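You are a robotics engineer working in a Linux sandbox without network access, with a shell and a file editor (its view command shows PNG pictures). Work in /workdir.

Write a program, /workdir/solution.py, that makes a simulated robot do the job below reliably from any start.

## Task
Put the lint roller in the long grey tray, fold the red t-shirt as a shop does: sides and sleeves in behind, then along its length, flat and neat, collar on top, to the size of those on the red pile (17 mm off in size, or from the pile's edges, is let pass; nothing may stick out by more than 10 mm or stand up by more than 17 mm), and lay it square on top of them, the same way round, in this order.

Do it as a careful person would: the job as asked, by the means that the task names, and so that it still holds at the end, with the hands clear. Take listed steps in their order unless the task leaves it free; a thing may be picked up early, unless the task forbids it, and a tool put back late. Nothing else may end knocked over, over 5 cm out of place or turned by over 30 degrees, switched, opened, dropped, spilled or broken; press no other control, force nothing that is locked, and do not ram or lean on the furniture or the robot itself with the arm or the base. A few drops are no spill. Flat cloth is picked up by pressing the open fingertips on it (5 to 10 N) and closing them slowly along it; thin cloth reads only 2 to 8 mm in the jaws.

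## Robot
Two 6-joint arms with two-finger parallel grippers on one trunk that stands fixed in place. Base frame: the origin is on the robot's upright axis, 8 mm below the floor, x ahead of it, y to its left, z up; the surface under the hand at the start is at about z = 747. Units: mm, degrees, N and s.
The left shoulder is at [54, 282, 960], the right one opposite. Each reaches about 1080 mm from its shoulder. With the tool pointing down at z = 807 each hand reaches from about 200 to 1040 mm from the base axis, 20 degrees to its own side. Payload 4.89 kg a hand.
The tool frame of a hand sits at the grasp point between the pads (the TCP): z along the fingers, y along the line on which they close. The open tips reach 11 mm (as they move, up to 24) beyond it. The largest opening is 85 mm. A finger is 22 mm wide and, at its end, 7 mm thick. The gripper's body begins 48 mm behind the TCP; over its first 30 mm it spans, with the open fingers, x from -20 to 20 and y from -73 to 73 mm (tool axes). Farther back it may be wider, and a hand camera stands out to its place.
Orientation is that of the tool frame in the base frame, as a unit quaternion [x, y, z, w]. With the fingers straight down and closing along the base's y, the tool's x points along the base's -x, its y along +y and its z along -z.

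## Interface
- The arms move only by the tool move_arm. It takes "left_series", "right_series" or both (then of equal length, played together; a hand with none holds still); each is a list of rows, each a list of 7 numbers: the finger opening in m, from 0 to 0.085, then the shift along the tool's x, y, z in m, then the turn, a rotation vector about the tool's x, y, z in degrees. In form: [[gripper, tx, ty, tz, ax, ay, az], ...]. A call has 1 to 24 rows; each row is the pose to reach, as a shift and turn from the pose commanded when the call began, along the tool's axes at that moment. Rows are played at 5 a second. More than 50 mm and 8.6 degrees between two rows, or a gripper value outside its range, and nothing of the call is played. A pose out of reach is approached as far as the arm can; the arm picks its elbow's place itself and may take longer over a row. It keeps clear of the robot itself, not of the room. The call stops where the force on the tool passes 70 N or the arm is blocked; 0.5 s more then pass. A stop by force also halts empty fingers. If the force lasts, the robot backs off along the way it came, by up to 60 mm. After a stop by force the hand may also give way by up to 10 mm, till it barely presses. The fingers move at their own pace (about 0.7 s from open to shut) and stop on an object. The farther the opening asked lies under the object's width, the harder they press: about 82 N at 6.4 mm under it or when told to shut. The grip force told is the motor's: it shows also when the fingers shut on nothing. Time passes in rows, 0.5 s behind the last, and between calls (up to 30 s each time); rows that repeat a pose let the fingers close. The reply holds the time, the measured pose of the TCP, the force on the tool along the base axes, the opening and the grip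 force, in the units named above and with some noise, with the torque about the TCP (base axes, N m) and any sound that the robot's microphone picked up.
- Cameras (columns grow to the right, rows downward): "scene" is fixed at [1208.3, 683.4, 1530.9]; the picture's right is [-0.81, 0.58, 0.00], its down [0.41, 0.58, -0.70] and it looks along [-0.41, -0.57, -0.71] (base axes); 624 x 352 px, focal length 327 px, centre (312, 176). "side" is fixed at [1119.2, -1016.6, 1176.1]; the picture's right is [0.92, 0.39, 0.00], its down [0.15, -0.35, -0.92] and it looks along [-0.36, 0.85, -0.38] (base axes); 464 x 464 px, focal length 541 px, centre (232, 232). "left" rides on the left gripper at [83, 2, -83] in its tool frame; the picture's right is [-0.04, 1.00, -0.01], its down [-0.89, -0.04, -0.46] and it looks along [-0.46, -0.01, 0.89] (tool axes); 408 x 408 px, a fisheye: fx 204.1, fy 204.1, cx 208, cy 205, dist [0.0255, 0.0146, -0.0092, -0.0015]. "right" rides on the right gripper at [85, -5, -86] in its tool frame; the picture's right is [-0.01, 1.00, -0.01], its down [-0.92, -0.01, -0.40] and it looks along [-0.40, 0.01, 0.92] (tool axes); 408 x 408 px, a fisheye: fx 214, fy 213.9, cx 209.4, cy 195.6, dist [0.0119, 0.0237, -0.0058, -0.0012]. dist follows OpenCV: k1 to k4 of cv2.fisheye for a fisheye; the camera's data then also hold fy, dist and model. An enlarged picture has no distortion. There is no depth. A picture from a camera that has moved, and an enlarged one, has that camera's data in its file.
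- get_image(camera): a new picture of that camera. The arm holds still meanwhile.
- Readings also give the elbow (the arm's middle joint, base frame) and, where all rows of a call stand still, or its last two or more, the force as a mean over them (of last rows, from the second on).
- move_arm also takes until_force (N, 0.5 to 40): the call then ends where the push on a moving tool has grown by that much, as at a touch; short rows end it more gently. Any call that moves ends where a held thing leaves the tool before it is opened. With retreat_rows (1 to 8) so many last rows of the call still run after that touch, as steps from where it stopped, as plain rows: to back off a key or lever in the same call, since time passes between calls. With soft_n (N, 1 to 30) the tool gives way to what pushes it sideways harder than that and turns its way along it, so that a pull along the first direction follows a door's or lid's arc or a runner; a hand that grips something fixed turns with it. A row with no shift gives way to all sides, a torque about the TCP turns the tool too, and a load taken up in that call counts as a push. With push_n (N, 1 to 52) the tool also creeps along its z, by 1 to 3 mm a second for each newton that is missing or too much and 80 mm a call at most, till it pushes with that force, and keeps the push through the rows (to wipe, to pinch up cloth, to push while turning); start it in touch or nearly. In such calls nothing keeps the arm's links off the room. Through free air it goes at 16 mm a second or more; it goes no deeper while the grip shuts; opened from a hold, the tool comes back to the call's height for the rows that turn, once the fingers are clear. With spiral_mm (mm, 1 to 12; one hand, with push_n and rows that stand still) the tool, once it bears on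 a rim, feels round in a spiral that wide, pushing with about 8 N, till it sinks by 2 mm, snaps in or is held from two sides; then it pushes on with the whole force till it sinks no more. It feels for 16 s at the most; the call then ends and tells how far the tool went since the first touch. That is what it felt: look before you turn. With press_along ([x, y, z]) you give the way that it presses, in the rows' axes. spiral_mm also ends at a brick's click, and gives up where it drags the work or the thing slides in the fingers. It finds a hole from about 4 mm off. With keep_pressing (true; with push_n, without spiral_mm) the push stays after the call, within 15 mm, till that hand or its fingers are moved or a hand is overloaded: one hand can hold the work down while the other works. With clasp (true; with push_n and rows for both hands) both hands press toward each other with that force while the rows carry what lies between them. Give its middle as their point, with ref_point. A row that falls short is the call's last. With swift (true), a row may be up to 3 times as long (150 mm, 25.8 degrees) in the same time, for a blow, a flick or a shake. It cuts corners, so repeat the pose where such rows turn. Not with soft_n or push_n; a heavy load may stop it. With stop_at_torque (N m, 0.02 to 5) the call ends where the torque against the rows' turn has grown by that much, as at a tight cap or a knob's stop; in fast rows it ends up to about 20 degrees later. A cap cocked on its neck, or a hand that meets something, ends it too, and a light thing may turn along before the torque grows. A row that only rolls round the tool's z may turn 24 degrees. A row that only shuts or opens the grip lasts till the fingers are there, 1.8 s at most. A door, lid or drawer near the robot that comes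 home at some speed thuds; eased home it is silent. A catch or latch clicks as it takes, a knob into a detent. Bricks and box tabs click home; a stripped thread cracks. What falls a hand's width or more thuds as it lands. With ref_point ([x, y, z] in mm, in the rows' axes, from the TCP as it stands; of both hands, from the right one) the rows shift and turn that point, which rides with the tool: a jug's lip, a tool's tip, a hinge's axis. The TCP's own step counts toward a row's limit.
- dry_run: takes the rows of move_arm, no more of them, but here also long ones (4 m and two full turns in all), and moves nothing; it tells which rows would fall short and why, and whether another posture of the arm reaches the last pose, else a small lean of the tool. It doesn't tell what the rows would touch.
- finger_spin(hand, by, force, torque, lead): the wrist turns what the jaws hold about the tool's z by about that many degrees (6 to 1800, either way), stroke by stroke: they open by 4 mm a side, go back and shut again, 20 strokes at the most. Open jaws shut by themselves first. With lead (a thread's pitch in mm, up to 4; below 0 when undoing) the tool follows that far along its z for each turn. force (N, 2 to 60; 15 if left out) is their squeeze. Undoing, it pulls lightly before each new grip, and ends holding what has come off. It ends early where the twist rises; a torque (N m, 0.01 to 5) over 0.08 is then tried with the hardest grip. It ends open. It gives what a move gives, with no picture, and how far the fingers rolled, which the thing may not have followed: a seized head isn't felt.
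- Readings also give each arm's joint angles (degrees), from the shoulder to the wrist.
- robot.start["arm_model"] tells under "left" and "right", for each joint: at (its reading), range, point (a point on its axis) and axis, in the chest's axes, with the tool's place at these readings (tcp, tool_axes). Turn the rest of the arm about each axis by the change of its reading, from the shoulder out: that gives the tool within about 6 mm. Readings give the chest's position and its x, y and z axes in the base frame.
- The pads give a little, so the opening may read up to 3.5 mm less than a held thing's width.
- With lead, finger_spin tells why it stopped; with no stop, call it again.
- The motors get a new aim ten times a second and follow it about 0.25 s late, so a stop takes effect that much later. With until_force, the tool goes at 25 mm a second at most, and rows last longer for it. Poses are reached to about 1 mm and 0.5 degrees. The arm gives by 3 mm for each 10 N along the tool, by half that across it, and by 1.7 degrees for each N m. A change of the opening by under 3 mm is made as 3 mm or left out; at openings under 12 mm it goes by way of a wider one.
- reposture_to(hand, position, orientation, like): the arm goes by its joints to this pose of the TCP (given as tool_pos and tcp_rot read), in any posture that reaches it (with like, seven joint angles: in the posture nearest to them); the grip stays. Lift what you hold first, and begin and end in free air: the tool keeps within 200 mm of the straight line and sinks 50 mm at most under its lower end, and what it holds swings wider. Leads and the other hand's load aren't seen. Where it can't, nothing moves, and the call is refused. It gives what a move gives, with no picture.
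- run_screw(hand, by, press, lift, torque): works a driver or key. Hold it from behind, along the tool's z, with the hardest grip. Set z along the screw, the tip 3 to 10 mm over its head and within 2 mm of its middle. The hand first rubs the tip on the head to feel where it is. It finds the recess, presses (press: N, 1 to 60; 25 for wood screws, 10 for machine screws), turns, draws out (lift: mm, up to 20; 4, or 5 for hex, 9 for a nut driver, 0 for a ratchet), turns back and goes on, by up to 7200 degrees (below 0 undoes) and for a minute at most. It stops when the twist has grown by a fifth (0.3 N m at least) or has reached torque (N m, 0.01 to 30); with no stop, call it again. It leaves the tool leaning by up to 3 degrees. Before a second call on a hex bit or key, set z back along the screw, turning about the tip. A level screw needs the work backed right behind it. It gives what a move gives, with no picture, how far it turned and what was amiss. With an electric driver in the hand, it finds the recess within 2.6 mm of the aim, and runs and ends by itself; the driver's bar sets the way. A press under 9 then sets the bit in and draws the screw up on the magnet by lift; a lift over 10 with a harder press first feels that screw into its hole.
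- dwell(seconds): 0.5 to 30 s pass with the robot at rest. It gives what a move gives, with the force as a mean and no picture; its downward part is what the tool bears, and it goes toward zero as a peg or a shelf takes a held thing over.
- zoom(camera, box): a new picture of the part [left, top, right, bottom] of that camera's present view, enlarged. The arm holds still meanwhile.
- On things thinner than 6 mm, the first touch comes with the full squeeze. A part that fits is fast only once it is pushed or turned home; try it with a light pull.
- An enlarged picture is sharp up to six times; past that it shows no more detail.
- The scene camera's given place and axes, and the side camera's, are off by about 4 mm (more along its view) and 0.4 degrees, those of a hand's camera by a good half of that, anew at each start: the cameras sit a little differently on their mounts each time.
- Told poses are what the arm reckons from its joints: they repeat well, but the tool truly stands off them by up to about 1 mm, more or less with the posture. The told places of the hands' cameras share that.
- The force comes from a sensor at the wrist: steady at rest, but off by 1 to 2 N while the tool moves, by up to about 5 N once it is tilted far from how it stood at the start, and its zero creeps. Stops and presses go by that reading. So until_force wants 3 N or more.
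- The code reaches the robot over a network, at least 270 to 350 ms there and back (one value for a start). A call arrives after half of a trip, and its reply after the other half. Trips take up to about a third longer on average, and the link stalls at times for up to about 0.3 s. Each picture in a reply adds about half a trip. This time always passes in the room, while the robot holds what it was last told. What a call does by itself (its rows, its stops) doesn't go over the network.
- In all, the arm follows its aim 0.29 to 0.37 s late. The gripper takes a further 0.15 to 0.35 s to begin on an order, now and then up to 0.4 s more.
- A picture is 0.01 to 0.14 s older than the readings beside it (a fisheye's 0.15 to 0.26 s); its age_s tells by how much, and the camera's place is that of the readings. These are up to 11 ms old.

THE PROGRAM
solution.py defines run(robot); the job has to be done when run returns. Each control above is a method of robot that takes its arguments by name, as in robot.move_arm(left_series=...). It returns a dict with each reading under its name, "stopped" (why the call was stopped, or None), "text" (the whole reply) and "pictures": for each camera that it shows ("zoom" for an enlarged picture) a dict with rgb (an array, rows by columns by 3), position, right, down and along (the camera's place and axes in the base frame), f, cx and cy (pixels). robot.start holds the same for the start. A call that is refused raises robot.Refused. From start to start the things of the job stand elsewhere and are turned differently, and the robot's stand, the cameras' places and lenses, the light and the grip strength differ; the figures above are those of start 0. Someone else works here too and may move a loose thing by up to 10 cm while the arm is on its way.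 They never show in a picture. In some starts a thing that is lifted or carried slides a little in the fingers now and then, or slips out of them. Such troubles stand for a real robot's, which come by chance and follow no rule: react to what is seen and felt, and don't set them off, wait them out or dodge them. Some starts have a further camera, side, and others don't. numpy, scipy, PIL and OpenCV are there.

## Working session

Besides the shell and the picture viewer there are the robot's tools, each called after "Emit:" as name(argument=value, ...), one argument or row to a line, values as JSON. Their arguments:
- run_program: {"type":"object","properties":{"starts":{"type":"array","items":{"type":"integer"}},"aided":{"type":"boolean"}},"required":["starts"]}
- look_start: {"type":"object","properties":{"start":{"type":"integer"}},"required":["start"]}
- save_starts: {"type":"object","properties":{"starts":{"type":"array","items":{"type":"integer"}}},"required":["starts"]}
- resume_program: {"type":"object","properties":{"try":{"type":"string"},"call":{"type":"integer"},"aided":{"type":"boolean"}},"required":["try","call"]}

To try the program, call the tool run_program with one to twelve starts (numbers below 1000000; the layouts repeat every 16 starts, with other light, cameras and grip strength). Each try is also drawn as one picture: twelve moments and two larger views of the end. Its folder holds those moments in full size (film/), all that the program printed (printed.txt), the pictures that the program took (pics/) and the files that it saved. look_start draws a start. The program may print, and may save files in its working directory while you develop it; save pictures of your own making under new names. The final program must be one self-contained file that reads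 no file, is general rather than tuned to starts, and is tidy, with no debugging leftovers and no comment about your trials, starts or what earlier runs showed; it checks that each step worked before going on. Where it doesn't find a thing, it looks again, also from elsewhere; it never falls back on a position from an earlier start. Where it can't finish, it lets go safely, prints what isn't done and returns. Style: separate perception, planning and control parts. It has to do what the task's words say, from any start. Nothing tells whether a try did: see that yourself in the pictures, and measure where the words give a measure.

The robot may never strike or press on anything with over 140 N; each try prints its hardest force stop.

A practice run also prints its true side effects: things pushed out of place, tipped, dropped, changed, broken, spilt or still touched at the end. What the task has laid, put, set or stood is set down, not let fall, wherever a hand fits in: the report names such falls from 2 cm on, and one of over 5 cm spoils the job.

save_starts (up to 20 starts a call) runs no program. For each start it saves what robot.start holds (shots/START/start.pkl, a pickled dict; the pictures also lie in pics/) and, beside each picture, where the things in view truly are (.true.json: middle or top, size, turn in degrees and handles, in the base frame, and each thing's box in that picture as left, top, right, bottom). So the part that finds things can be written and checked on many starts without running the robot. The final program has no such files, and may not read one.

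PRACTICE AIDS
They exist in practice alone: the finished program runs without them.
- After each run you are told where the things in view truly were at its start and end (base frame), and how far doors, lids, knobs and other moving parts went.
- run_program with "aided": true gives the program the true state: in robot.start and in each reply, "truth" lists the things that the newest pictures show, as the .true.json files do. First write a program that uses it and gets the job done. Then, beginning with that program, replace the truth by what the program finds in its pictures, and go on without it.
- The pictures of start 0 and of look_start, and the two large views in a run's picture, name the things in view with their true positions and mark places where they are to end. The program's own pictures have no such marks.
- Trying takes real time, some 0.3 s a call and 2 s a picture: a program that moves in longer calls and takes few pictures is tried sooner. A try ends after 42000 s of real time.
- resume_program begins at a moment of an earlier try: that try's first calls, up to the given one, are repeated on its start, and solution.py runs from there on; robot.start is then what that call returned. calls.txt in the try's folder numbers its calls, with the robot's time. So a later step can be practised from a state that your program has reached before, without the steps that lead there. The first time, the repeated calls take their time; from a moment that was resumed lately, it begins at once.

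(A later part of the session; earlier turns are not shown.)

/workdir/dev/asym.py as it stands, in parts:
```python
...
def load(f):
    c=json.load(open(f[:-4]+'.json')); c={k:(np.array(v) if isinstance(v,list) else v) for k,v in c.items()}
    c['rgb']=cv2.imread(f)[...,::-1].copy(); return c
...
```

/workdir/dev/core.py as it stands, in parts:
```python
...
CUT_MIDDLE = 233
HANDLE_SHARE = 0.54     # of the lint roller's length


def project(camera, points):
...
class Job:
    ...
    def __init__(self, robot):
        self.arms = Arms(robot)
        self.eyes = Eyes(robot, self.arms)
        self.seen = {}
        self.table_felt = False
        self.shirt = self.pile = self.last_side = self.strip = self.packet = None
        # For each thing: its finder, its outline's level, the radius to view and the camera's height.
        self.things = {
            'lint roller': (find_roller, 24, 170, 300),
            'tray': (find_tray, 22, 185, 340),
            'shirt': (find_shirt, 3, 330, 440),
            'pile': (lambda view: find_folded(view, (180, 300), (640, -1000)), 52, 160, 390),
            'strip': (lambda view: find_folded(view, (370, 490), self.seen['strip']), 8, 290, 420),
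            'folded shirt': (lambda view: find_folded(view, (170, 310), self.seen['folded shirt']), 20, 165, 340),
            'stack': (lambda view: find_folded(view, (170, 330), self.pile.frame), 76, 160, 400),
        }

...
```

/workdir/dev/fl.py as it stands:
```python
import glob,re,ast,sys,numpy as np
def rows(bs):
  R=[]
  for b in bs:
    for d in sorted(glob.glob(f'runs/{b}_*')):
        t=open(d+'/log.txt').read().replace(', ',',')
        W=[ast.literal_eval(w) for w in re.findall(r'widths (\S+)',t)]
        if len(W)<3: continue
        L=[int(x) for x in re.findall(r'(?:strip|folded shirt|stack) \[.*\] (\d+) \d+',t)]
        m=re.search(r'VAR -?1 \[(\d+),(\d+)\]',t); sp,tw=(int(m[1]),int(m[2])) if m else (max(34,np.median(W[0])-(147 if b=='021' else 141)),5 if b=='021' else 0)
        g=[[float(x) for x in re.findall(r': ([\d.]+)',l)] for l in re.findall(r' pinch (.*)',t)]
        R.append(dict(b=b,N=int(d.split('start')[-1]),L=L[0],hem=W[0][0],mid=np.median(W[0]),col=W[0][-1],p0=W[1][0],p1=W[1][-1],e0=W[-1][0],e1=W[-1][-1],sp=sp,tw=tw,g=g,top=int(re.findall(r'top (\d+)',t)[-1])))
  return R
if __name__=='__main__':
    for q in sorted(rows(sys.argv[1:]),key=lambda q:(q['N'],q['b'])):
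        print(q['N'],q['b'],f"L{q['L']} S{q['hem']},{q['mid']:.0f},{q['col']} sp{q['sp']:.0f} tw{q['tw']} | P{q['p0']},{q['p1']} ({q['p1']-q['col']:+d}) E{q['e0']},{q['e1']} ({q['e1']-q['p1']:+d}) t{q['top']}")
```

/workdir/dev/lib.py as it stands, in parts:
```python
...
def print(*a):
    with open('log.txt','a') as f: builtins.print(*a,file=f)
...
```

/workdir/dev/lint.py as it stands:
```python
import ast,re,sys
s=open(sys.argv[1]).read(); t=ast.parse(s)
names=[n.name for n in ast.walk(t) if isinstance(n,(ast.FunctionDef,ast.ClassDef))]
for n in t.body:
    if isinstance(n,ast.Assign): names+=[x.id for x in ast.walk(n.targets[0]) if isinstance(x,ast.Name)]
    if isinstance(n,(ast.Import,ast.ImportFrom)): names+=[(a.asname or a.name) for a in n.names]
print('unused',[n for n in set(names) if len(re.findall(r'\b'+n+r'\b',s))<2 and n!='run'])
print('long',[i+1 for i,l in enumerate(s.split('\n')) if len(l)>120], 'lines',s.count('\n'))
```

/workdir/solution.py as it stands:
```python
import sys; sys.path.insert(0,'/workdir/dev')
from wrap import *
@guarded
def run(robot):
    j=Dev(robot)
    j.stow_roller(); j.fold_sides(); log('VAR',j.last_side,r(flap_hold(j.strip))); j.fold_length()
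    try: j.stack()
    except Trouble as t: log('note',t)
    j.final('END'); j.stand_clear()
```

Emit:
run_program(
  starts=[391,396,399,387,362,364,363,393,380,365,392,386],
  aided=true,
)

```text
start 391: the program ran to its end; ended at 224 s after 96 calls; force stops 0; side effects: none; picture: runs/029_start391/film.png
truly, at the start (base frame, mm): lint roller middle [811.0, 335.0, 767.0], turned -106.0 degrees; roller tray top [861.0, -494.0, 748.0], turned -82.0 degrees; red t-shirt middle [769.0, -40.0, 747.0], its own corners (two of the hem, then the upper outer ends) [[532.0, 118.0, 746.0], [543.0, -215.0, 747.0], [893.0, -288.0, 747.0], [875.0, 216.0, 747.0]], the middle of its top edge [972.0, -33.0, 746.0], 100% lying open; folded red t-shirt middle [640.0, -398.0, 797.0], turned -94.0 degrees; folded red t-shirt middle [639.0, -399.0, 775.0], turned -92.0 degrees; folded red t-shirt middle [644.0, -407.0, 755.0], turned -95.0 degrees; long grey tray middle [861.0, -494.0, 757.0], turned -82.0 degrees
truly, at the end (base frame, mm): lint roller middle [861.0, -501.0, 770.0], turned -171.0 degrees; roller tray top [861.0, -494.0, 748.0], turned -82.0 degrees; red t-shirt middle [625.0, -394.0, 819.0], its own corners (two of the hem, then the upper outer ends) [[725.0, -361.0, 813.0], [727.0, -407.0, 813.0], [672.0, -369.0, 816.0], [655.0, -469.0, 819.0]], the middle of its top edge [737.0, -396.0, 813.0], 25% lying open; folded red t-shirt middle [633.0, -399.0, 797.0], turned -93.0 degrees; folded red t-shirt middle [635.0, -402.0, 775.0], turned -93.0 degrees; folded red t-shirt middle [641.0, -410.0, 755.0], turned -96.0 degrees

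start 396: the program ran to its end; ended at 231 s after 100 calls; force stops 0; side effects: none; picture: runs/029_start396/film.png
truly, at the start (base frame, mm): lint roller middle [671.0, 373.0, 765.0], turned 26.0 degrees; roller tray top [898.0, -414.0, 747.0], turned -110.0 degrees; red t-shirt middle [763.0, 28.0, 746.0], its own corners (two of the hem, then the upper outer ends) [[518.0, 169.0, 745.0], [552.0, -163.0, 745.0], [910.0, -200.0, 745.0], [860.0, 280.0, 745.0]], the middle of its top edge [952.0, 61.0, 745.0], 100% lying open; folded red t-shirt middle [648.0, -343.0, 795.0], turned -95.0 degrees; folded red t-shirt middle [646.0, -347.0, 774.0], turned -94.0 degrees; folded red t-shirt middle [652.0, -355.0, 753.0], turned -96.0 degrees; long grey tray middle [898.0, -414.0, 755.0], turned -110.0 degrees; child shirts carton middle [1070.0, 418.0, 847.0], turned -87.0 degrees
truly, at the end (base frame, mm): lint roller middle [904.0, -405.0, 768.0], turned -20.0 degrees; roller tray top [899.0, -414.0, 747.0], turned -110.0 degrees; red t-shirt middle [634.0, -337.0, 817.0], its own corners (two of the hem, then the upper outer ends) [[735.0, -343.0, 818.0], [735.0, -353.0, 818.0], [667.0, -266.0, 815.0], [680.0, -381.0, 815.0]], the middle of its top edge [742.0, -352.0, 819.0], 26% lying open; folded red t-shirt middle [646.0, -342.0, 795.0], turned -94.0 degrees; folded red t-shirt middle [644.0, -345.0, 774.0], turned -93.0 degrees; folded red t-shirt middle [650.0, -353.0, 753.0], turned -96.0 degrees

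start 399: the program ran to its end; ended at 226 s after 90 calls; force stops 0; side effects: none; picture: runs/029_start399/film.png
truly, at the start (base frame, mm): lint roller middle [733.0, 326.0, 769.0], turned 88.0 degrees; roller tray top [893.0, -474.0, 751.0], turned -95.0 degrees; red t-shirt middle [786.0, -39.0, 750.0], its own corners (two of the hem, then the upper outer ends) [[555.0, 125.0, 749.0], [559.0, -209.0, 749.0], [912.0, -277.0, 749.0], [906.0, 201.0, 749.0]], the middle of its top edge [979.0, -21.0, 749.0], 100% lying open; folded red t-shirt middle [617.0, -436.0, 799.0], turned -100.0 degrees; folded red t-shirt middle [615.0, -439.0, 778.0], turned -99.0 degrees; folded red t-shirt middle [620.0, -448.0, 757.0], turned -102.0 degrees
truly, at the end (base frame, mm): lint roller middle [897.0, -461.0, 773.0], turned -5.0 degrees; roller tray top [893.0, -474.0, 751.0], turned -95.0 degrees; red t-shirt middle [612.0, -433.0, 821.0], its own corners (two of the hem, then the upper outer ends) [[709.0, -443.0, 821.0], [706.0, -470.0, 817.0], [650.0, -370.0, 821.0], [648.0, -475.0, 818.0]], the middle of its top edge [721.0, -461.0, 817.0], 26% lying open; folded red t-shirt middle [617.0, -436.0, 799.0], turned -100.0 degrees; folded red t-shirt middle [615.0, -439.0, 778.0], turned -99.0 degrees; folded red t-shirt middle [620.0, -448.0, 757.0], turned -102.0 degrees

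start 387: the program ran to its end; ended at 206 s after 83 calls; force stops 0; side effects: none; picture: runs/029_start387/film.png
truly, at the start (base frame, mm): lint roller middle [599.0, 416.0, 753.0], turned -118.0 degrees; roller tray top [866.0, -334.0, 735.0], turned -97.0 degrees; red t-shirt middle [766.0, 94.0, 734.0], its own corners (two of the hem, then the upper outer ends) [[512.0, 225.0, 733.0], [682.0, 47.0, 737.0], [907.0, -146.0, 733.0], [844.0, 354.0, 733.0]], the middle of its top edge [963.0, 115.0, 733.0], 98% lying open; folded red t-shirt middle [660.0, -309.0, 783.0], turned -82.0 degrees; folded red t-shirt middle [661.0, -304.0, 762.0], turned -80.0 degrees; folded red t-shirt middle [668.0, -311.0, 741.0], turned -83.0 degrees
truly, at the end (base frame, mm): lint roller middle [858.0, -335.0, 757.0], turned 174.0 degrees; roller tray top [866.0, -334.0, 735.0], turned -97.0 degrees; red t-shirt middle [649.0, -310.0, 805.0], its own corners (two of the hem, then the upper outer ends) [[744.0, -283.0, 806.0], [743.0, -302.0, 808.0], [690.0, -250.0, 803.0], [690.0, -372.0, 807.0]], the middle of its top edge [759.0, -288.0, 801.0], 26% lying open; folded red t-shirt middle [652.0, -309.0, 783.0], turned -80.0 degrees; folded red t-shirt middle [657.0, -303.0, 762.0], turned -80.0 degrees; folded red t-shirt middle [664.0, -310.0, 741.0], turned -83.0 degrees

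start 362: the program ran to its end; ended at 292 s after 122 calls; force stops 0; side effects: none; picture: runs/029_start362/film.png
truly, at the start (base frame, mm): lint roller middle [798.0, 410.0, 758.0], turned -66.0 degrees; roller tray top [866.0, -378.0, 740.0], turned -98.0 degrees; red t-shirt middle [776.0, 45.0, 739.0], its own corners (two of the hem, then the upper outer ends) [[641.0, 146.0, 754.0], [533.0, -102.0, 738.0], [874.0, -213.0, 739.0], [902.0, 290.0, 738.0]], the middle of its top edge [977.0, 33.0, 738.0], 100% lying open; folded red t-shirt middle [610.0, -330.0, 788.0], turned -92.0 degrees; folded red t-shirt middle [611.0, -327.0, 767.0], turned -91.0 degrees; folded red t-shirt middle [617.0, -335.0, 746.0], turned -94.0 degrees; long grey tray middle [866.0, -378.0, 749.0], turned -98.0 degrees
truly, at the end (base frame, mm): lint roller middle [862.0, -381.0, 761.0], turned 174.0 degrees; roller tray top [866.0, -378.0, 740.0], turned -98.0 degrees; red t-shirt middle [598.0, -331.0, 811.0], its own corners (two of the hem, then the upper outer ends) [[701.0, -316.0, 809.0], [696.0, -355.0, 809.0], [640.0, -268.0, 812.0], [647.0, -363.0, 812.0]], the middle of its top edge [710.0, -350.0, 810.0], 28% lying open; folded red t-shirt middle [610.0, -330.0, 788.0], turned -92.0 degrees; folded red t-shirt middle [611.0, -327.0, 767.0], turned -91.0 degrees; folded red t-shirt middle [617.0, -335.0, 746.0], turned -94.0 degrees

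start 364: the program ran to its end; ended at 232 s after 95 calls; force stops 0; side effects: none; picture: runs/029_start364/film.png
truly, at the start (base frame, mm): lint roller middle [671.0, 373.0, 765.0], turned 26.0 degrees; roller tray top [898.0, -414.0, 747.0], turned -110.0 degrees; red t-shirt middle [763.0, 28.0, 746.0], its own corners (two of the hem, then the upper outer ends) [[518.0, 169.0, 745.0], [552.0, -163.0, 745.0], [910.0, -200.0, 745.0], [860.0, 280.0, 745.0]], the middle of its top edge [952.0, 61.0, 745.0], 100% lying open; folded red t-shirt middle [648.0, -343.0, 795.0], turned -95.0 degrees; folded red t-shirt middle [646.0, -347.0, 774.0], turned -94.0 degrees; folded red t-shirt middle [652.0, -355.0, 753.0], turned -96.0 degrees; long grey tray middle [898.0, -414.0, 755.0], turned -110.0 degrees
truly, at the end (base frame, mm): lint roller middle [899.0, -412.0, 768.0], turned -19.0 degrees; roller tray top [898.0, -414.0, 747.0], turned -110.0 degrees; red t-shirt middle [644.0, -344.0, 818.0], its own corners (two of the hem, then the upper outer ends) [[743.0, -345.0, 813.0], [736.0, -367.0, 815.0], [688.0, -287.0, 819.0], [699.0, -386.0, 827.0]], the middle of its top edge [752.0, -358.0, 811.0], 27% lying open; folded red t-shirt middle [648.0, -343.0, 795.0], turned -95.0 degrees; folded red t-shirt middle [646.0, -347.0, 774.0], turned -94.0 degrees; folded red t-shirt middle [652.0, -355.0, 753.0], turned -96.0 degrees

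start 363: the program ran to its end; ended at 292 s after 124 calls; force stops 0; side effects: none; picture: runs/029_start363/film.png
truly, at the start (base frame, mm): lint roller middle [897.0, 307.0, 763.0], turned -114.0 degrees; roller tray top [939.0, -487.0, 746.0], turned -108.0 degrees; red t-shirt middle [789.0, -55.0, 744.0], its own corners (two of the hem, then the upper outer ends) [[550.0, 101.0, 744.0], [565.0, -231.0, 744.0], [915.0, -302.0, 745.0], [892.0, 202.0, 745.0]], the middle of its top edge [992.0, -46.0, 744.0], 100% lying open; folded red t-shirt middle [659.0, -476.0, 794.0], turned -99.0 degrees; folded red t-shirt middle [658.0, -481.0, 773.0], turned -97.0 degrees; folded red t-shirt middle [663.0, -489.0, 752.0], turned -100.0 degrees
truly, at the end (base frame, mm): lint roller middle [937.0, -491.0, 767.0], turned 162.0 degrees; roller tray top [939.0, -487.0, 746.0], turned -108.0 degrees; red t-shirt middle [651.0, -477.0, 817.0], its own corners (two of the hem, then the upper outer ends) [[727.0, -467.0, 806.0], [734.0, -487.0, 810.0], [709.0, -453.0, 818.0], [678.0, -543.0, 818.0]], the middle of its top edge [751.0, -503.0, 806.0], 25% lying open; folded red t-shirt middle [659.0, -476.0, 794.0], turned -99.0 degrees; folded red t-shirt middle [657.0, -481.0, 773.0], turned -97.0 degrees; folded red t-shirt middle [662.0, -489.0, 752.0], turned -100.0 degrees

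start 393: the program ran to its end; ended at 234 s after 99 calls; force stops 0; side effects: none; picture: runs/029_start393/film.png
truly, at the start (base frame, mm): lint roller middle [704.0, 385.0, 760.0], turned 137.0 degrees; roller tray top [848.0, -425.0, 742.0], turned -103.0 degrees; red t-shirt middle [766.0, -12.0, 742.0], its own corners (two of the hem, then the upper outer ends) [[719.0, 66.0, 757.0], [524.0, -167.0, 743.0], [870.0, -264.0, 741.0], [877.0, 241.0, 741.0]], the middle of its top edge [961.0, -12.0, 740.0], 94% lying open; folded red t-shirt middle [583.0, -360.0, 790.0], turned -93.0 degrees; folded red t-shirt middle [584.0, -358.0, 769.0], turned -91.0 degrees; folded red t-shirt middle [589.0, -365.0, 748.0], turned -94.0 degrees; long grey tray middle [848.0, -425.0, 751.0], turned -103.0 degrees; child shirts carton middle [1104.0, 352.0, 836.0], turned -93.0 degrees
truly, at the end (base frame, mm): lint roller middle [851.0, -419.0, 764.0], turned -14.0 degrees; roller tray top [848.0, -425.0, 742.0], turned -103.0 degrees; red t-shirt middle [577.0, -358.0, 813.0], its own corners (two of the hem, then the upper outer ends) [[675.0, -352.0, 814.0], [677.0, -384.0, 814.0], [613.0, -297.0, 815.0], [611.0, -396.0, 810.0]], the middle of its top edge [688.0, -358.0, 813.0], 27% lying open; folded red t-shirt middle [583.0, -360.0, 790.0], turned -93.0 degrees; folded red t-shirt middle [584.0, -358.0, 769.0], turned -91.0 degrees; folded red t-shirt middle [589.0, -365.0, 748.0], turned -94.0 degrees

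start 380: the program ran to its end; ended at 229 s after 93 calls; force stops 0; side effects: none; picture: runs/029_start380/film.png
truly, at the start (base frame, mm): lint roller middle [671.0, 373.0, 765.0], turned 26.0 degrees; roller tray top [898.0, -414.0, 747.0], turned -110.0 degrees; red t-shirt middle [763.0, 28.0, 746.0], its own corners (two of the hem, then the upper outer ends) [[518.0, 169.0, 745.0], [552.0, -163.0, 745.0], [910.0, -200.0, 745.0], [860.0, 280.0, 745.0]], the middle of its top edge [952.0, 61.0, 745.0], 100% lying open; folded red t-shirt middle [648.0, -343.0, 795.0], turned -95.0 degrees; folded red t-shirt middle [646.0, -347.0, 774.0], turned -94.0 degrees; folded red t-shirt middle [652.0, -355.0, 753.0], turned -96.0 degrees
truly, at the end (base frame, mm): lint roller middle [900.0, -406.0, 768.0], turned -20.0 degrees; roller tray top [897.0, -414.0, 747.0], turned -110.0 degrees; red t-shirt middle [637.0, -342.0, 817.0], its own corners (two of the hem, then the upper outer ends) [[728.0, -344.0, 821.0], [724.0, -365.0, 822.0], [667.0, -274.0, 817.0], [679.0, -384.0, 815.0]], the middle of its top edge [746.0, -353.0, 807.0], 25% lying open; folded red t-shirt middle [648.0, -343.0, 795.0], turned -95.0 degrees; folded red t-shirt middle [646.0, -347.0, 774.0], turned -94.0 degrees; folded red t-shirt middle [652.0, -355.0, 753.0], turned -96.0 degrees

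start 365: the program ran to its end; ended at 277 s after 114 calls; force stops 0; side effects: none; picture: runs/029_start365/film.png
truly, at the start (base frame, mm): lint roller middle [689.0, 454.0, 768.0], turned -66.0 degrees; roller tray top [880.0, -363.0, 751.0], turned -114.0 degrees; red t-shirt middle [765.0, 54.0, 749.0], its own corners (two of the hem, then the upper outer ends) [[520.0, 200.0, 749.0], [549.0, -132.0, 749.0], [902.0, -187.0, 750.0], [858.0, 315.0, 750.0]], the middle of its top edge [967.0, 72.0, 748.0], 100% lying open; folded red t-shirt middle [627.0, -375.0, 799.0], turned -91.0 degrees; folded red t-shirt middle [626.0, -376.0, 778.0], turned -90.0 degrees; folded red t-shirt middle [632.0, -384.0, 757.0], turned -92.0 degrees; long grey tray middle [880.0, -363.0, 759.0], turned -114.0 degrees
truly, at the end (base frame, mm): lint roller middle [877.0, -366.0, 772.0], turned 154.0 degrees; roller tray top [880.0, -363.0, 751.0], turned -114.0 degrees; red t-shirt middle [618.0, -376.0, 821.0], its own corners (two of the hem, then the upper outer ends) [[712.0, -380.0, 822.0], [713.0, -384.0, 821.0], [661.0, -327.0, 818.0], [657.0, -440.0, 822.0]], the middle of its top edge [731.0, -374.0, 812.0], 27% lying open; folded red t-shirt middle [626.0, -376.0, 799.0], turned -91.0 degrees; folded red t-shirt middle [625.0, -376.0, 778.0], turned -90.0 degrees; folded red t-shirt middle [631.0, -384.0, 757.0], turned -92.0 degrees

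start 392: the program ran to its end; ended at 232 s after 96 calls; force stops 0; side effects: none; picture: runs/029_start392/film.png
truly, at the start (base frame, mm): lint roller middle [711.0, 377.0, 765.0], turned -70.0 degrees; roller tray top [940.0, -331.0, 748.0], turned -83.0 degrees; red t-shirt middle [769.0, 39.0, 747.0], its own corners (two of the hem, then the upper outer ends) [[516.0, 171.0, 746.0], [567.0, -158.0, 747.0], [923.0, -187.0, 746.0], [865.0, 287.0, 745.0]], the middle of its top edge [958.0, 65.0, 762.0], 100% lying open; folded red t-shirt middle [685.0, -410.0, 796.0], turned -93.0 degrees; folded red t-shirt middle [684.0, -416.0, 775.0], turned -92.0 degrees; folded red t-shirt middle [690.0, -424.0, 754.0], turned -95.0 degrees
truly, at the end (base frame, mm): lint roller middle [938.0, -336.0, 769.0], turned -174.0 degrees; roller tray top [940.0, -331.0, 748.0], turned -84.0 degrees; red t-shirt middle [675.0, -408.0, 819.0], its own corners (two of the hem, then the upper outer ends) [[778.0, -391.0, 812.0], [776.0, -430.0, 812.0], [719.0, -351.0, 825.0], [722.0, -413.0, 812.0]], the middle of its top edge [786.0, -430.0, 816.0], 28% lying open; folded red t-shirt middle [683.0, -410.0, 796.0], turned -93.0 degrees; folded red t-shirt middle [682.0, -415.0, 775.0], turned -92.0 degrees; folded red t-shirt middle [688.0, -423.0, 754.0], turned -95.0 degrees

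start 386: the program ran to its end; ended at 233 s after 98 calls; force stops 0; side effects: none; picture: runs/029_start386/film.png
truly, at the start (base frame, mm): lint roller middle [849.0, 359.0, 757.0], turned 35.0 degrees; roller tray top [836.0, -448.0, 740.0], turned -103.0 degrees; red t-shirt middle [733.0, -27.0, 738.0], its own corners (two of the hem, then the upper outer ends) [[503.0, 142.0, 738.0], [500.0, -191.0, 738.0], [845.0, -281.0, 739.0], [850.0, 224.0, 739.0]], the middle of its top edge [936.0, -29.0, 737.0], 100% lying open; folded red t-shirt middle [559.0, -439.0, 788.0], turned -92.0 degrees; folded red t-shirt middle [561.0, -436.0, 767.0], turned -91.0 degrees; folded red t-shirt middle [567.0, -444.0, 746.0], turned -93.0 degrees
truly, at the end (base frame, mm): lint roller middle [835.0, -440.0, 761.0], turned -14.0 degrees; roller tray top [835.0, -448.0, 740.0], turned -103.0 degrees; red t-shirt middle [543.0, -434.0, 809.0], its own corners (two of the hem, then the upper outer ends) [[650.0, -407.0, 813.0], [645.0, -458.0, 808.0], [599.0, -398.0, 810.0], [572.0, -498.0, 812.0]], the middle of its top edge [654.0, -428.0, 811.0], 26% lying open; folded red t-shirt middle [559.0, -439.0, 788.0], turned -92.0 degrees; folded red t-shirt middle [561.0, -436.0, 767.0], turned -91.0 degrees; folded red t-shirt middle [567.0, -444.0, 746.0], turned -93.0 degrees
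```

```bash
cd /workdir && cp dev/core.py solution.py; python dev/fl.py 029; python dev/asym.py 029; grep -h note runs/029_*/log.txt; python dev/e.py 029 >/dev/null; python - <<'E'
import pickle,numpy as np
for o in pickle.load(open('/workdir/dev/asym.pkl','rb')): print(o['N'],np.round(o['u']),round(o['e']['Wm']),end='; ')
E
```

```text
362 029 L440 S186,184,174 sp43 tw0 | P177,181 (+7) E174,202 (+21) t32
363 029 L435 S173,171,167 sp34 tw0 | P158,172 (+5) E155,186 (+14) t32
364 029 L438 S186,182,172 sp41 tw0 | P175,184 (+12) E173,194 (+10) t30
365 029 L436 S172,174,170 sp34 tw0 | P169,177 (+7) E174,186 (+9) t30
380 029 L440 S178,164,159 sp34 tw0 | P157,168 (+9) E158,173 (+5) t27
386 029 L436 S173,172,167 sp34 tw0 | P159,167 (+0) E160,180 (+13) t30
387 029 L430 S176,169,165 sp34 tw0 | P161,174 (+9) E162,183 (+9) t38
391 029 L436 S173,170,166 sp34 tw0 | P160,168 (+2) E159,174 (+6) t31
392 029 L436 S184,183,180 sp42 tw0 | P181,184 (+4) E183,193 (+9) t31
393 029 L437 S184,176,166 sp34 tw0 | P168,174 (+8) E167,189 (+15) t30
396 029 L431 S175,174,164 sp34 tw0 | P160,169 (+5) E163,183 (+14) t27
399 029 L430 S173,170,159 sp34 tw0 | P154,160 (+1) E157,178 (+18) t28
8 392 029 -12,-3 w[106,78] s[96,81]|-11,-11 w[102,76] s[103,80]|-13,-14 w[106,75] s[109,81] y-0.9 ax-1.0 m-1 v[-99, 95]
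9 393 029 +3,+6 w[84,90] s[79,87]|+2,-2 w[78,86] s[87,86]|+3,+3 w[81,85] s[91,97] y+2.1 ax+2.1 m+2 v[-91, 99]
10 362 029 -9,-6 w[100,81] s[94,78]|-9,-9 w[97,78] s[99,81]|-10,-13 w[98,77] s[113,88] y-1.3 ax-2.3 m-2 v[-105, 97]
12 364 029 -3,+3 w[94,85] s[84,84]|-2,-3 w[90,84] s[96,87]|-3,-8 w[90,83] s[105,88] y+1.5 ax-0.1 m-2 v[-98, 99]
12 380 029 -3,+1 w[84,78] s[80,77]|-3,-3 w[83,75] s[88,79]|-3,-4 w[84,76] s[89,82] y+1.4 ax+1.2 m+3 v[-83, 92]
12 396 029 -6,-1 w[93,79] s[85,78]|-3,-4 w[82,77] s[88,80]|-4,-8 w[85,80] s[98,84] y+0.8 ax-0.5 m+6 v[-85, 98]
15 399 029 -6,+0 w[91,76] s[81,76]|-5,-3 w[83,71] s[84,75]|-5,-6 w[83,74] s[94,83] y-0.6 ax-1.1 m+3 v[-86, 91]
2 386 029 +0,+5 w[86,86] s[80,85]|+0,-2 w[79,81] s[83,83]|+3,+6 w[79,81] s[86,95] y+2.2 ax+3.3 m+6 v[-83, 101]
3 387 029 +2,+4 w[81,87] s[78,85]|-1,-7 w[77,82] s[88,82]|+0,+6 w[81,80] s[87,95] y-0.4 ax+1.5 m-4 v[-95, 89]
7 391 029 +2,+3 w[82,86] s[79,86]|+1,-5 w[79,83] s[84,83]|+2,+4 w[80,82] s[84,90] y+1.2 ax+2.0 m+1 v[-85, 91]
11 363 029 -2,-5 w[87,83] s[86,79]|-3,-8 w[79,76] s[92,78]|-4,-4 w[82,76] s[98,89] y-2.9 ax-2.8 m-6 v[-103, 85]
13 365 029 +5,+5 w[83,93] s[80,88]|+4,+5 w[82,88] s[84,92]|+6,+6 w[82,93] s[87,98] y-0.5 ax-0.3 m-1 v[-95, 92]
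362 [-125.  115.] 202; 363 [-116.  111.] 188; 364 [-113.  118.] 195; 365 [-118.  115.] 187; 380 [-119.  110.] 173; 386 [-121.  108.] 182; 387 [-109.  122.] 182; 391 [-114.  113.] 174; 392 [-118.  114.] 193; 393 [-111.  120.] 189; 396 [-114.  111.] 184; 399 [-107.  118.] 178; 
```

View /workdir/dev/a.png

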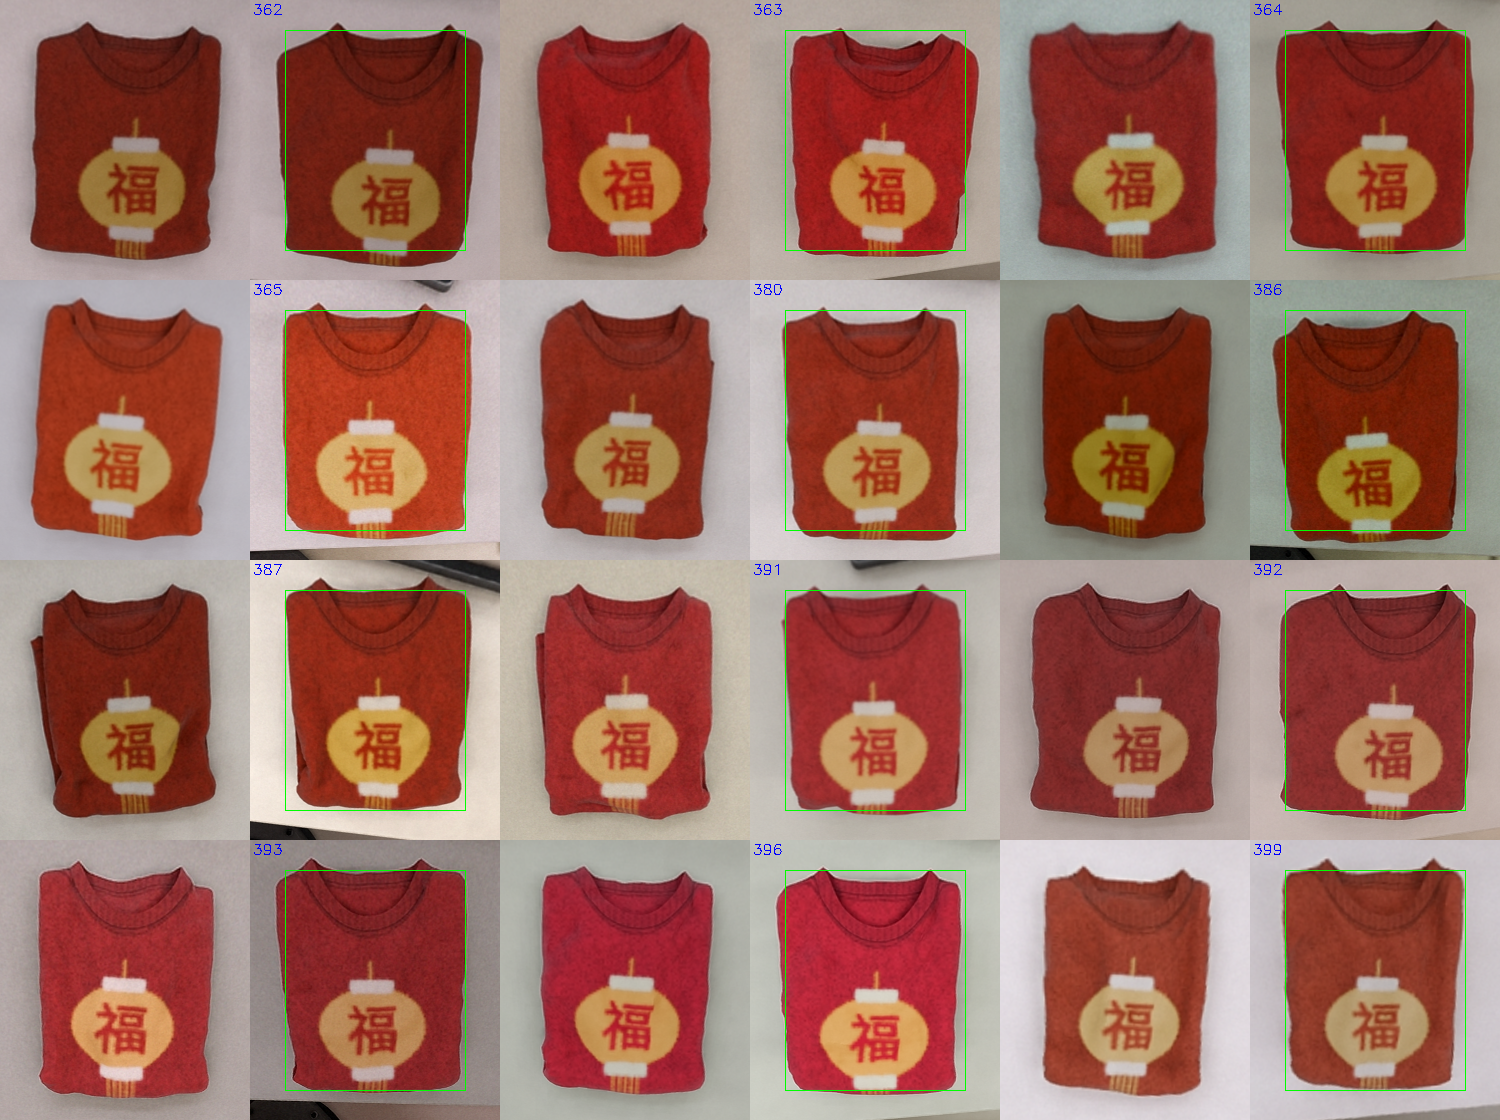

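```bash
cd /workdir && python - <<'E'
s=open('dev/core.py').read()
def rep(a,b):
    global s
    assert s.count(a)==1,a
    s=s.replace(a,b)
rep("(180, 300), (640, -1000))","(180, 300), TABLE_RIGHT)")
rep("HANDLE_SHARE = 0.54     # of the lint roller's length\n","HANDLE_SHARE = 0.54         # of the lint roller's length\nTABLE_RIGHT = (640, -1000)  # of several folded red things, the pile is the one toward this end of the table\n")
open('dev/core.py','w').write(s)
E
python dev/lint.py dev/core.py; cp dev/core.py solution.py; cp dev/core.py dev/core_030.py; python -c "import solution"
```

```text
unused []
long [] lines 1148
```

Emit:
run_program(
  starts=[400,404,411,413,412,415,403,406,408,410,409,402],
)

```text
start 400: the program ran to its end; ended at 237 s after 99 calls; force stops 0; side effects: none; picture: runs/030_start400/film.png
truly, at the start (base frame, mm): lint roller middle [896.0, 390.0, 771.0], turned -151.0 degrees; roller tray top [903.0, -479.0, 751.0], turned -93.0 degrees; red t-shirt middle [781.0, -27.0, 750.0], its own corners (two of the hem, then the upper outer ends) [[545.0, 134.0, 749.0], [554.0, -199.0, 750.0], [902.0, -276.0, 750.0], [889.0, 229.0, 750.0]], the middle of its top edge [984.0, -21.0, 749.0], 100% lying open; folded red t-shirt middle [673.0, -428.0, 799.0], turned -92.0 degrees; folded red t-shirt middle [672.0, -429.0, 778.0], turned -91.0 degrees; folded red t-shirt middle [678.0, -437.0, 757.0], turned -94.0 degrees
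truly, at the end (base frame, mm): lint roller middle [912.0, -484.0, 774.0], turned 177.0 degrees; roller tray top [907.0, -480.0, 751.0], turned -92.0 degrees; red t-shirt middle [658.0, -432.0, 822.0], its own corners (two of the hem, then the upper outer ends) [[767.0, -424.0, 822.0], [760.0, -446.0, 826.0], [704.0, -387.0, 819.0], [683.0, -504.0, 830.0]], the middle of its top edge [770.0, -429.0, 826.0], 27% lying open; folded red t-shirt middle [672.0, -427.0, 799.0], turned -92.0 degrees; folded red t-shirt middle [671.0, -428.0, 778.0], turned -91.0 degrees; folded red t-shirt middle [677.0, -436.0, 757.0], turned -93.0 degrees
Done: the lint roller is in the tray and the folded shirt is on the pile.

start 404: the program ran to its end; ended at 241 s after 100 calls; force stops 0; side effects: none; picture: runs/030_start404/film.png
truly, at the start (base frame, mm): lint roller middle [738.0, 365.0, 757.0], turned 130.0 degrees; roller tray top [848.0, -448.0, 739.0], turned -102.0 degrees; red t-shirt middle [759.0, -25.0, 738.0], its own corners (two of the hem, then the upper outer ends) [[535.0, 152.0, 737.0], [519.0, -180.0, 738.0], [861.0, -282.0, 738.0], [885.0, 222.0, 738.0]], the middle of its top edge [961.0, -34.0, 737.0], 100% lying open; folded red t-shirt middle [589.0, -410.0, 787.0], turned -100.0 degrees; folded red t-shirt middle [587.0, -412.0, 766.0], turned -99.0 degrees; folded red t-shirt middle [592.0, -420.0, 745.0], turned -102.0 degrees; long grey tray middle [848.0, -448.0, 748.0], turned -102.0 degrees
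truly, at the end (base frame, mm): lint roller middle [851.0, -441.0, 761.0], turned -13.0 degrees; roller tray top [848.0, -448.0, 739.0], turned -102.0 degrees; red t-shirt middle [579.0, -405.0, 810.0], its own corners (two of the hem, then the upper outer ends) [[697.0, -377.0, 804.0], [674.0, -424.0, 811.0], [639.0, -358.0, 807.0], [597.0, -472.0, 818.0]], the middle of its top edge [689.0, -420.0, 809.0], 27% lying open; folded red t-shirt middle [588.0, -410.0, 787.0], turned -100.0 degrees; folded red t-shirt middle [586.0, -411.0, 766.0], turned -99.0 degrees; folded red t-shirt middle [591.0, -420.0, 745.0], turned -101.0 degrees
Done: the lint roller is in the tray and the folded shirt is on the pile.

start 411: the program ran to its end; ended at 238 s after 97 calls; force stops 0; side effects: none; picture: runs/030_start411/film.png
truly, at the start (base frame, mm): lint roller middle [897.0, 307.0, 763.0], turned -114.0 degrees; roller tray top [939.0, -487.0, 746.0], turned -108.0 degrees; red t-shirt middle [789.0, -55.0, 744.0], its own corners (two of the hem, then the upper outer ends) [[550.0, 101.0, 744.0], [565.0, -231.0, 744.0], [915.0, -302.0, 745.0], [892.0, 202.0, 745.0]], the middle of its top edge [992.0, -46.0, 744.0], 100% lying open; folded red t-shirt middle [659.0, -476.0, 794.0], turned -99.0 degrees; folded red t-shirt middle [658.0, -481.0, 773.0], turned -97.0 degrees; folded red t-shirt middle [663.0, -489.0, 752.0], turned -100.0 degrees; long grey tray middle [939.0, -487.0, 754.0], turned -108.0 degrees
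truly, at the end (base frame, mm): lint roller middle [934.0, -482.0, 767.0], turned 162.0 degrees; roller tray top [938.0, -487.0, 746.0], turned -109.0 degrees; red t-shirt middle [651.0, -472.0, 816.0], its own corners (two of the hem, then the upper outer ends) [[740.0, -464.0, 807.0], [740.0, -478.0, 808.0], [708.0, -439.0, 818.0], [678.0, -539.0, 818.0]], the middle of its top edge [753.0, -489.0, 806.0], 26% lying open; folded red t-shirt middle [657.0, -474.0, 794.0], turned -98.0 degrees; folded red t-shirt middle [656.0, -478.0, 773.0], turned -97.0 degrees; folded red t-shirt middle [661.0, -486.0, 752.0], turned -99.0 degrees
Done: the lint roller is in the tray and the folded shirt is on the pile.

start 413: the program ran to its end; ended at 281 s after 108 calls; force stops 0; side effects: none; picture: runs/030_start413/film.png
truly, at the start (base frame, mm): lint roller middle [689.0, 454.0, 768.0], turned -66.0 degrees; roller tray top [880.0, -363.0, 751.0], turned -114.0 degrees; red t-shirt middle [765.0, 54.0, 749.0], its own corners (two of the hem, then the upper outer ends) [[520.0, 200.0, 749.0], [549.0, -132.0, 749.0], [902.0, -187.0, 750.0], [858.0, 315.0, 750.0]], the middle of its top edge [967.0, 72.0, 748.0], 100% lying open; folded red t-shirt middle [627.0, -375.0, 799.0], turned -91.0 degrees; folded red t-shirt middle [626.0, -376.0, 778.0], turned -90.0 degrees; folded red t-shirt middle [632.0, -384.0, 757.0], turned -92.0 degrees; child shirts carton middle [1072.0, 449.0, 847.0], turned -87.0 degrees
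truly, at the end (base frame, mm): lint roller middle [877.0, -367.0, 772.0], turned 156.0 degrees; roller tray top [880.0, -363.0, 751.0], turned -114.0 degrees; red t-shirt middle [619.0, -378.0, 820.0], its own corners (two of the hem, then the upper outer ends) [[721.0, -374.0, 821.0], [725.0, -408.0, 821.0], [673.0, -353.0, 819.0], [654.0, -443.0, 825.0]], the middle of its top edge [729.0, -366.0, 823.0], 28% lying open; folded red t-shirt middle [625.0, -375.0, 799.0], turned -91.0 degrees; folded red t-shirt middle [624.0, -376.0, 778.0], turned -90.0 degrees; folded red t-shirt middle [630.0, -384.0, 757.0], turned -92.0 degrees
Done: the lint roller is in the tray and the folded shirt is on the pile.

start 412: the program ran to its end; ended at 238 s after 97 calls; force stops 0; side effects: none; picture: runs/030_start412/film.png
truly, at the start (base frame, mm): lint roller middle [671.0, 373.0, 765.0], turned 26.0 degrees; roller tray top [898.0, -414.0, 747.0], turned -110.0 degrees; red t-shirt middle [763.0, 28.0, 746.0], its own corners (two of the hem, then the upper outer ends) [[518.0, 169.0, 745.0], [552.0, -163.0, 745.0], [910.0, -200.0, 745.0], [860.0, 280.0, 745.0]], the middle of its top edge [952.0, 61.0, 745.0], 100% lying open; folded red t-shirt middle [648.0, -343.0, 795.0], turned -95.0 degrees; folded red t-shirt middle [646.0, -347.0, 774.0], turned -94.0 degrees; folded red t-shirt middle [652.0, -355.0, 753.0], turned -96.0 degrees; long grey tray middle [898.0, -414.0, 755.0], turned -110.0 degrees
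truly, at the end (base frame, mm): lint roller middle [898.0, -413.0, 768.0], turned -20.0 degrees; roller tray top [898.0, -414.0, 747.0], turned -110.0 degrees; red t-shirt middle [636.0, -344.0, 819.0], its own corners (two of the hem, then the upper outer ends) [[743.0, -330.0, 812.0], [728.0, -354.0, 809.0], [677.0, -284.0, 825.0], [683.0, -373.0, 831.0]], the middle of its top edge [742.0, -376.0, 818.0], 26% lying open; folded red t-shirt middle [648.0, -344.0, 795.0], turned -95.0 degrees; folded red t-shirt middle [647.0, -347.0, 774.0], turned -94.0 degrees; folded red t-shirt middle [652.0, -355.0, 753.0], turned -96.0 degrees
Done: the lint roller is in the tray and the folded shirt is on the pile.

start 415: the program ran to its end; ended at 223 s after 96 calls; force stops 0; side effects: none; picture: runs/030_start415/film.png
truly, at the start (base frame, mm): lint roller middle [733.0, 326.0, 769.0], turned 88.0 degrees; roller tray top [893.0, -474.0, 751.0], turned -95.0 degrees; red t-shirt middle [786.0, -39.0, 750.0], its own corners (two of the hem, then the upper outer ends) [[555.0, 125.0, 749.0], [559.0, -209.0, 749.0], [912.0, -277.0, 749.0], [906.0, 201.0, 749.0]], the middle of its top edge [979.0, -21.0, 749.0], 100% lying open; folded red t-shirt middle [617.0, -436.0, 799.0], turned -100.0 degrees; folded red t-shirt middle [615.0, -439.0, 778.0], turned -99.0 degrees; folded red t-shirt middle [620.0, -448.0, 757.0], turned -102.0 degrees; long grey tray middle [893.0, -474.0, 760.0], turned -95.0 degrees
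truly, at the end (base frame, mm): lint roller middle [897.0, -465.0, 773.0], turned -4.0 degrees; roller tray top [893.0, -474.0, 751.0], turned -95.0 degrees; red t-shirt middle [609.0, -433.0, 821.0], its own corners (two of the hem, then the upper outer ends) [[696.0, -441.0, 821.0], [696.0, -465.0, 825.0], [663.0, -381.0, 825.0], [661.0, -464.0, 822.0]], the middle of its top edge [717.0, -465.0, 811.0], 28% lying open; folded red t-shirt middle [617.0, -436.0, 799.0], turned -100.0 degrees; folded red t-shirt middle [615.0, -439.0, 778.0], turned -99.0 degrees; folded red t-shirt middle [620.0, -448.0, 757.0], turned -102.0 degrees
Done: the lint roller is in the tray and the folded shirt is on the pile.

start 403: the program ran to its end; ended at 261 s after 105 calls; force stops 0; side effects: none; picture: runs/030_start403/film.png
truly, at the start (base frame, mm): lint roller middle [599.0, 416.0, 753.0], turned -118.0 degrees; roller tray top [866.0, -334.0, 735.0], turned -97.0 degrees; red t-shirt middle [766.0, 94.0, 734.0], its own corners (two of the hem, then the upper outer ends) [[512.0, 225.0, 733.0], [682.0, 47.0, 737.0], [907.0, -146.0, 733.0], [844.0, 354.0, 733.0]], the middle of its top edge [963.0, 115.0, 733.0], 98% lying open; folded red t-shirt middle [660.0, -309.0, 783.0], turned -82.0 degrees; folded red t-shirt middle [661.0, -304.0, 762.0], turned -80.0 degrees; folded red t-shirt middle [668.0, -311.0, 741.0], turned -83.0 degrees
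truly, at the end (base frame, mm): lint roller middle [857.0, -333.0, 757.0], turned 174.0 degrees; roller tray top [866.0, -334.0, 735.0], turned -97.0 degrees; red t-shirt middle [648.0, -308.0, 805.0], its own corners (two of the hem, then the upper outer ends) [[753.0, -285.0, 802.0], [760.0, -309.0, 804.0], [681.0, -263.0, 803.0], [687.0, -367.0, 807.0]], the middle of its top edge [748.0, -273.0, 817.0], 27% lying open; folded red t-shirt middle [659.0, -309.0, 783.0], turned -82.0 degrees; folded red t-shirt middle [661.0, -304.0, 762.0], turned -80.0 degrees; folded red t-shirt middle [668.0, -311.0, 741.0], turned -83.0 degrees
Done: the lint roller is in the tray and the folded shirt is on the pile.

start 406: the program ran to its end; ended at 299 s after 124 calls; force stops 0; side effects: none; picture: runs/030_start406/film.png
truly, at the start (base frame, mm): lint roller middle [723.0, 353.0, 754.0], turned -93.0 degrees; roller tray top [872.0, -389.0, 737.0], turned -68.0 degrees; red t-shirt middle [752.0, 51.0, 737.0], its own corners (two of the hem, then the upper outer ends) [[513.0, 192.0, 735.0], [539.0, -139.0, 735.0], [853.0, -97.0, 748.0], [852.0, 304.0, 736.0]], the middle of its top edge [956.0, 57.0, 735.0], 96% lying open; folded red t-shirt middle [646.0, -310.0, 785.0], turned -93.0 degrees; folded red t-shirt middle [644.0, -312.0, 764.0], turned -91.0 degrees; folded red t-shirt middle [650.0, -320.0, 743.0], turned -94.0 degrees; long grey tray middle [872.0, -389.0, 745.0], turned -68.0 degrees
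truly, at the end (base frame, mm): lint roller middle [872.0, -391.0, 758.0], turned -158.0 degrees; roller tray top [872.0, -389.0, 737.0], turned -68.0 degrees; red t-shirt middle [632.0, -310.0, 808.0], its own corners (two of the hem, then the upper outer ends) [[735.0, -293.0, 804.0], [727.0, -344.0, 807.0], [688.0, -274.0, 805.0], [657.0, -380.0, 811.0]], the middle of its top edge [747.0, -308.0, 799.0], 26% lying open; folded red t-shirt middle [641.0, -310.0, 785.0], turned -92.0 degrees; folded red t-shirt middle [640.0, -311.0, 764.0], turned -91.0 degrees; folded red t-shirt middle [646.0, -319.0, 743.0], turned -94.0 degrees
Done: the lint roller is in the tray and the folded shirt is on the pile.

start 408: the program ran to its end; ended at 226 s after 95 calls; force stops 0; side effects: none; picture: runs/030_start408/film.png
truly, at the start (base frame, mm): lint roller middle [711.0, 377.0, 765.0], turned -70.0 degrees; roller tray top [940.0, -331.0, 748.0], turned -83.0 degrees; red t-shirt middle [769.0, 39.0, 747.0], its own corners (two of the hem, then the upper outer ends) [[516.0, 172.0, 746.0], [567.0, -158.0, 747.0], [923.0, -187.0, 746.0], [865.0, 287.0, 745.0]], the middle of its top edge [958.0, 65.0, 762.0], 100% lying open; folded red t-shirt middle [685.0, -410.0, 796.0], turned -93.0 degrees; folded red t-shirt middle [684.0, -416.0, 775.0], turned -92.0 degrees; folded red t-shirt middle [690.0, -424.0, 754.0], turned -95.0 degrees
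truly, at the end (base frame, mm): lint roller middle [935.0, -335.0, 769.0], turned -174.0 degrees; roller tray top [937.0, -331.0, 748.0], turned -84.0 degrees; red t-shirt middle [670.0, -412.0, 819.0], its own corners (two of the hem, then the upper outer ends) [[771.0, -407.0, 813.0], [756.0, -438.0, 817.0], [714.0, -354.0, 827.0], [716.0, -442.0, 824.0]], the middle of its top edge [778.0, -436.0, 808.0], 27% lying open; folded red t-shirt middle [685.0, -410.0, 796.0], turned -93.0 degrees; folded red t-shirt middle [684.0, -416.0, 775.0], turned -92.0 degrees; folded red t-shirt middle [690.0, -424.0, 754.0], turned -95.0 degrees
Done: the lint roller is in the tray and the folded shirt is on the pile.

start 410: the program ran to its end; ended at 223 s after 98 calls; force stops 0; side effects: none; picture: runs/030_start410/film.png
truly, at the start (base frame, mm): lint roller middle [798.0, 410.0, 758.0], turned -66.0 degrees; roller tray top [866.0, -378.0, 740.0], turned -98.0 degrees; red t-shirt middle [776.0, 45.0, 739.0], its own corners (two of the hem, then the upper outer ends) [[641.0, 146.0, 754.0], [533.0, -102.0, 738.0], [874.0, -213.0, 739.0], [902.0, 290.0, 738.0]], the middle of its top edge [977.0, 33.0, 738.0], 100% lying open; folded red t-shirt middle [610.0, -330.0, 788.0], turned -92.0 degrees; folded red t-shirt middle [611.0, -327.0, 767.0], turned -91.0 degrees; folded red t-shirt middle [617.0, -335.0, 746.0], turned -94.0 degrees
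truly, at the end (base frame, mm): lint roller middle [864.0, -382.0, 761.0], turned 171.0 degrees; roller tray top [866.0, -378.0, 740.0], turned -98.0 degrees; red t-shirt middle [596.0, -327.0, 811.0], its own corners (two of the hem, then the upper outer ends) [[701.0, -312.0, 809.0], [697.0, -353.0, 810.0], [633.0, -267.0, 813.0], [637.0, -388.0, 809.0]], the middle of its top edge [709.0, -331.0, 809.0], 27% lying open; folded red t-shirt middle [610.0, -331.0, 788.0], turned -93.0 degrees; folded red t-shirt middle [611.0, -327.0, 767.0], turned -91.0 degrees; folded red t-shirt middle [617.0, -335.0, 746.0], turned -94.0 degrees
Done: the lint roller is in the tray and the folded shirt is on the pile.

start 409: the program ran to its end; ended at 234 s after 99 calls; force stops 0; side effects: none; picture: runs/030_start409/film.png
truly, at the start (base frame, mm): lint roller middle [704.0, 385.0, 760.0], turned 137.0 degrees; roller tray top [847.0, -425.0, 742.0], turned -103.0 degrees; red t-shirt middle [766.0, -12.0, 742.0], its own corners (two of the hem, then the upper outer ends) [[719.0, 66.0, 757.0], [524.0, -167.0, 743.0], [869.0, -264.0, 741.0], [877.0, 241.0, 741.0]], the middle of its top edge [961.0, -13.0, 740.0], 94% lying open; folded red t-shirt middle [583.0, -360.0, 790.0], turned -93.0 degrees; folded red t-shirt middle [584.0, -358.0, 769.0], turned -91.0 degrees; folded red t-shirt middle [589.0, -365.0, 748.0], turned -94.0 degrees; long grey tray middle [847.0, -425.0, 751.0], turned -103.0 degrees
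truly, at the end (base frame, mm): lint roller middle [844.0, -423.0, 764.0], turned -12.0 degrees; roller tray top [847.0, -425.0, 742.0], turned -103.0 degrees; red t-shirt middle [568.0, -360.0, 812.0], its own corners (two of the hem, then the upper outer ends) [[667.0, -353.0, 812.0], [664.0, -397.0, 812.0], [601.0, -298.0, 815.0], [608.0, -411.0, 811.0]], the middle of its top edge [678.0, -366.0, 805.0], 27% lying open; folded red t-shirt middle [581.0, -361.0, 790.0], turned -93.0 degrees; folded red t-shirt middle [582.0, -359.0, 769.0], turned -92.0 degrees; folded red t-shirt middle [587.0, -367.0, 748.0], turned -95.0 degrees
Done: the lint roller is in the tray and the folded shirt is on the pile.

start 402: the program ran to its end; ended at 230 s after 96 calls; force stops 0; side effects: none; picture: runs/030_start402/film.png
truly, at the start (base frame, mm): lint roller middle [849.0, 359.0, 757.0], turned 35.0 degrees; roller tray top [836.0, -448.0, 740.0], turned -103.0 degrees; red t-shirt middle [733.0, -27.0, 738.0], its own corners (two of the hem, then the upper outer ends) [[503.0, 142.0, 738.0], [500.0, -191.0, 738.0], [845.0, -281.0, 739.0], [850.0, 224.0, 739.0]], the middle of its top edge [936.0, -29.0, 737.0], 100% lying open; folded red t-shirt middle [559.0, -439.0, 788.0], turned -92.0 degrees; folded red t-shirt middle [561.0, -436.0, 767.0], turned -91.0 degrees; folded red t-shirt middle [567.0, -444.0, 746.0], turned -93.0 degrees; long grey tray middle [836.0, -448.0, 748.0], turned -103.0 degrees
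truly, at the end (base frame, mm): lint roller middle [835.0, -444.0, 761.0], turned -13.0 degrees; roller tray top [837.0, -448.0, 740.0], turned -103.0 degrees; red t-shirt middle [549.0, -438.0, 812.0], its own corners (two of the hem, then the upper outer ends) [[657.0, -421.0, 802.0], [646.0, -441.0, 812.0], [589.0, -386.0, 815.0], [577.0, -508.0, 808.0]], the middle of its top edge [660.0, -441.0, 809.0], 27% lying open; folded red t-shirt middle [558.0, -439.0, 788.0], turned -92.0 degrees; folded red t-shirt middle [559.0, -436.0, 767.0], turned -91.0 degrees; folded red t-shirt middle [565.0, -444.0, 746.0], turned -93.0 degrees
Done: the lint roller is in the tray and the folded shirt is on the pile.
```

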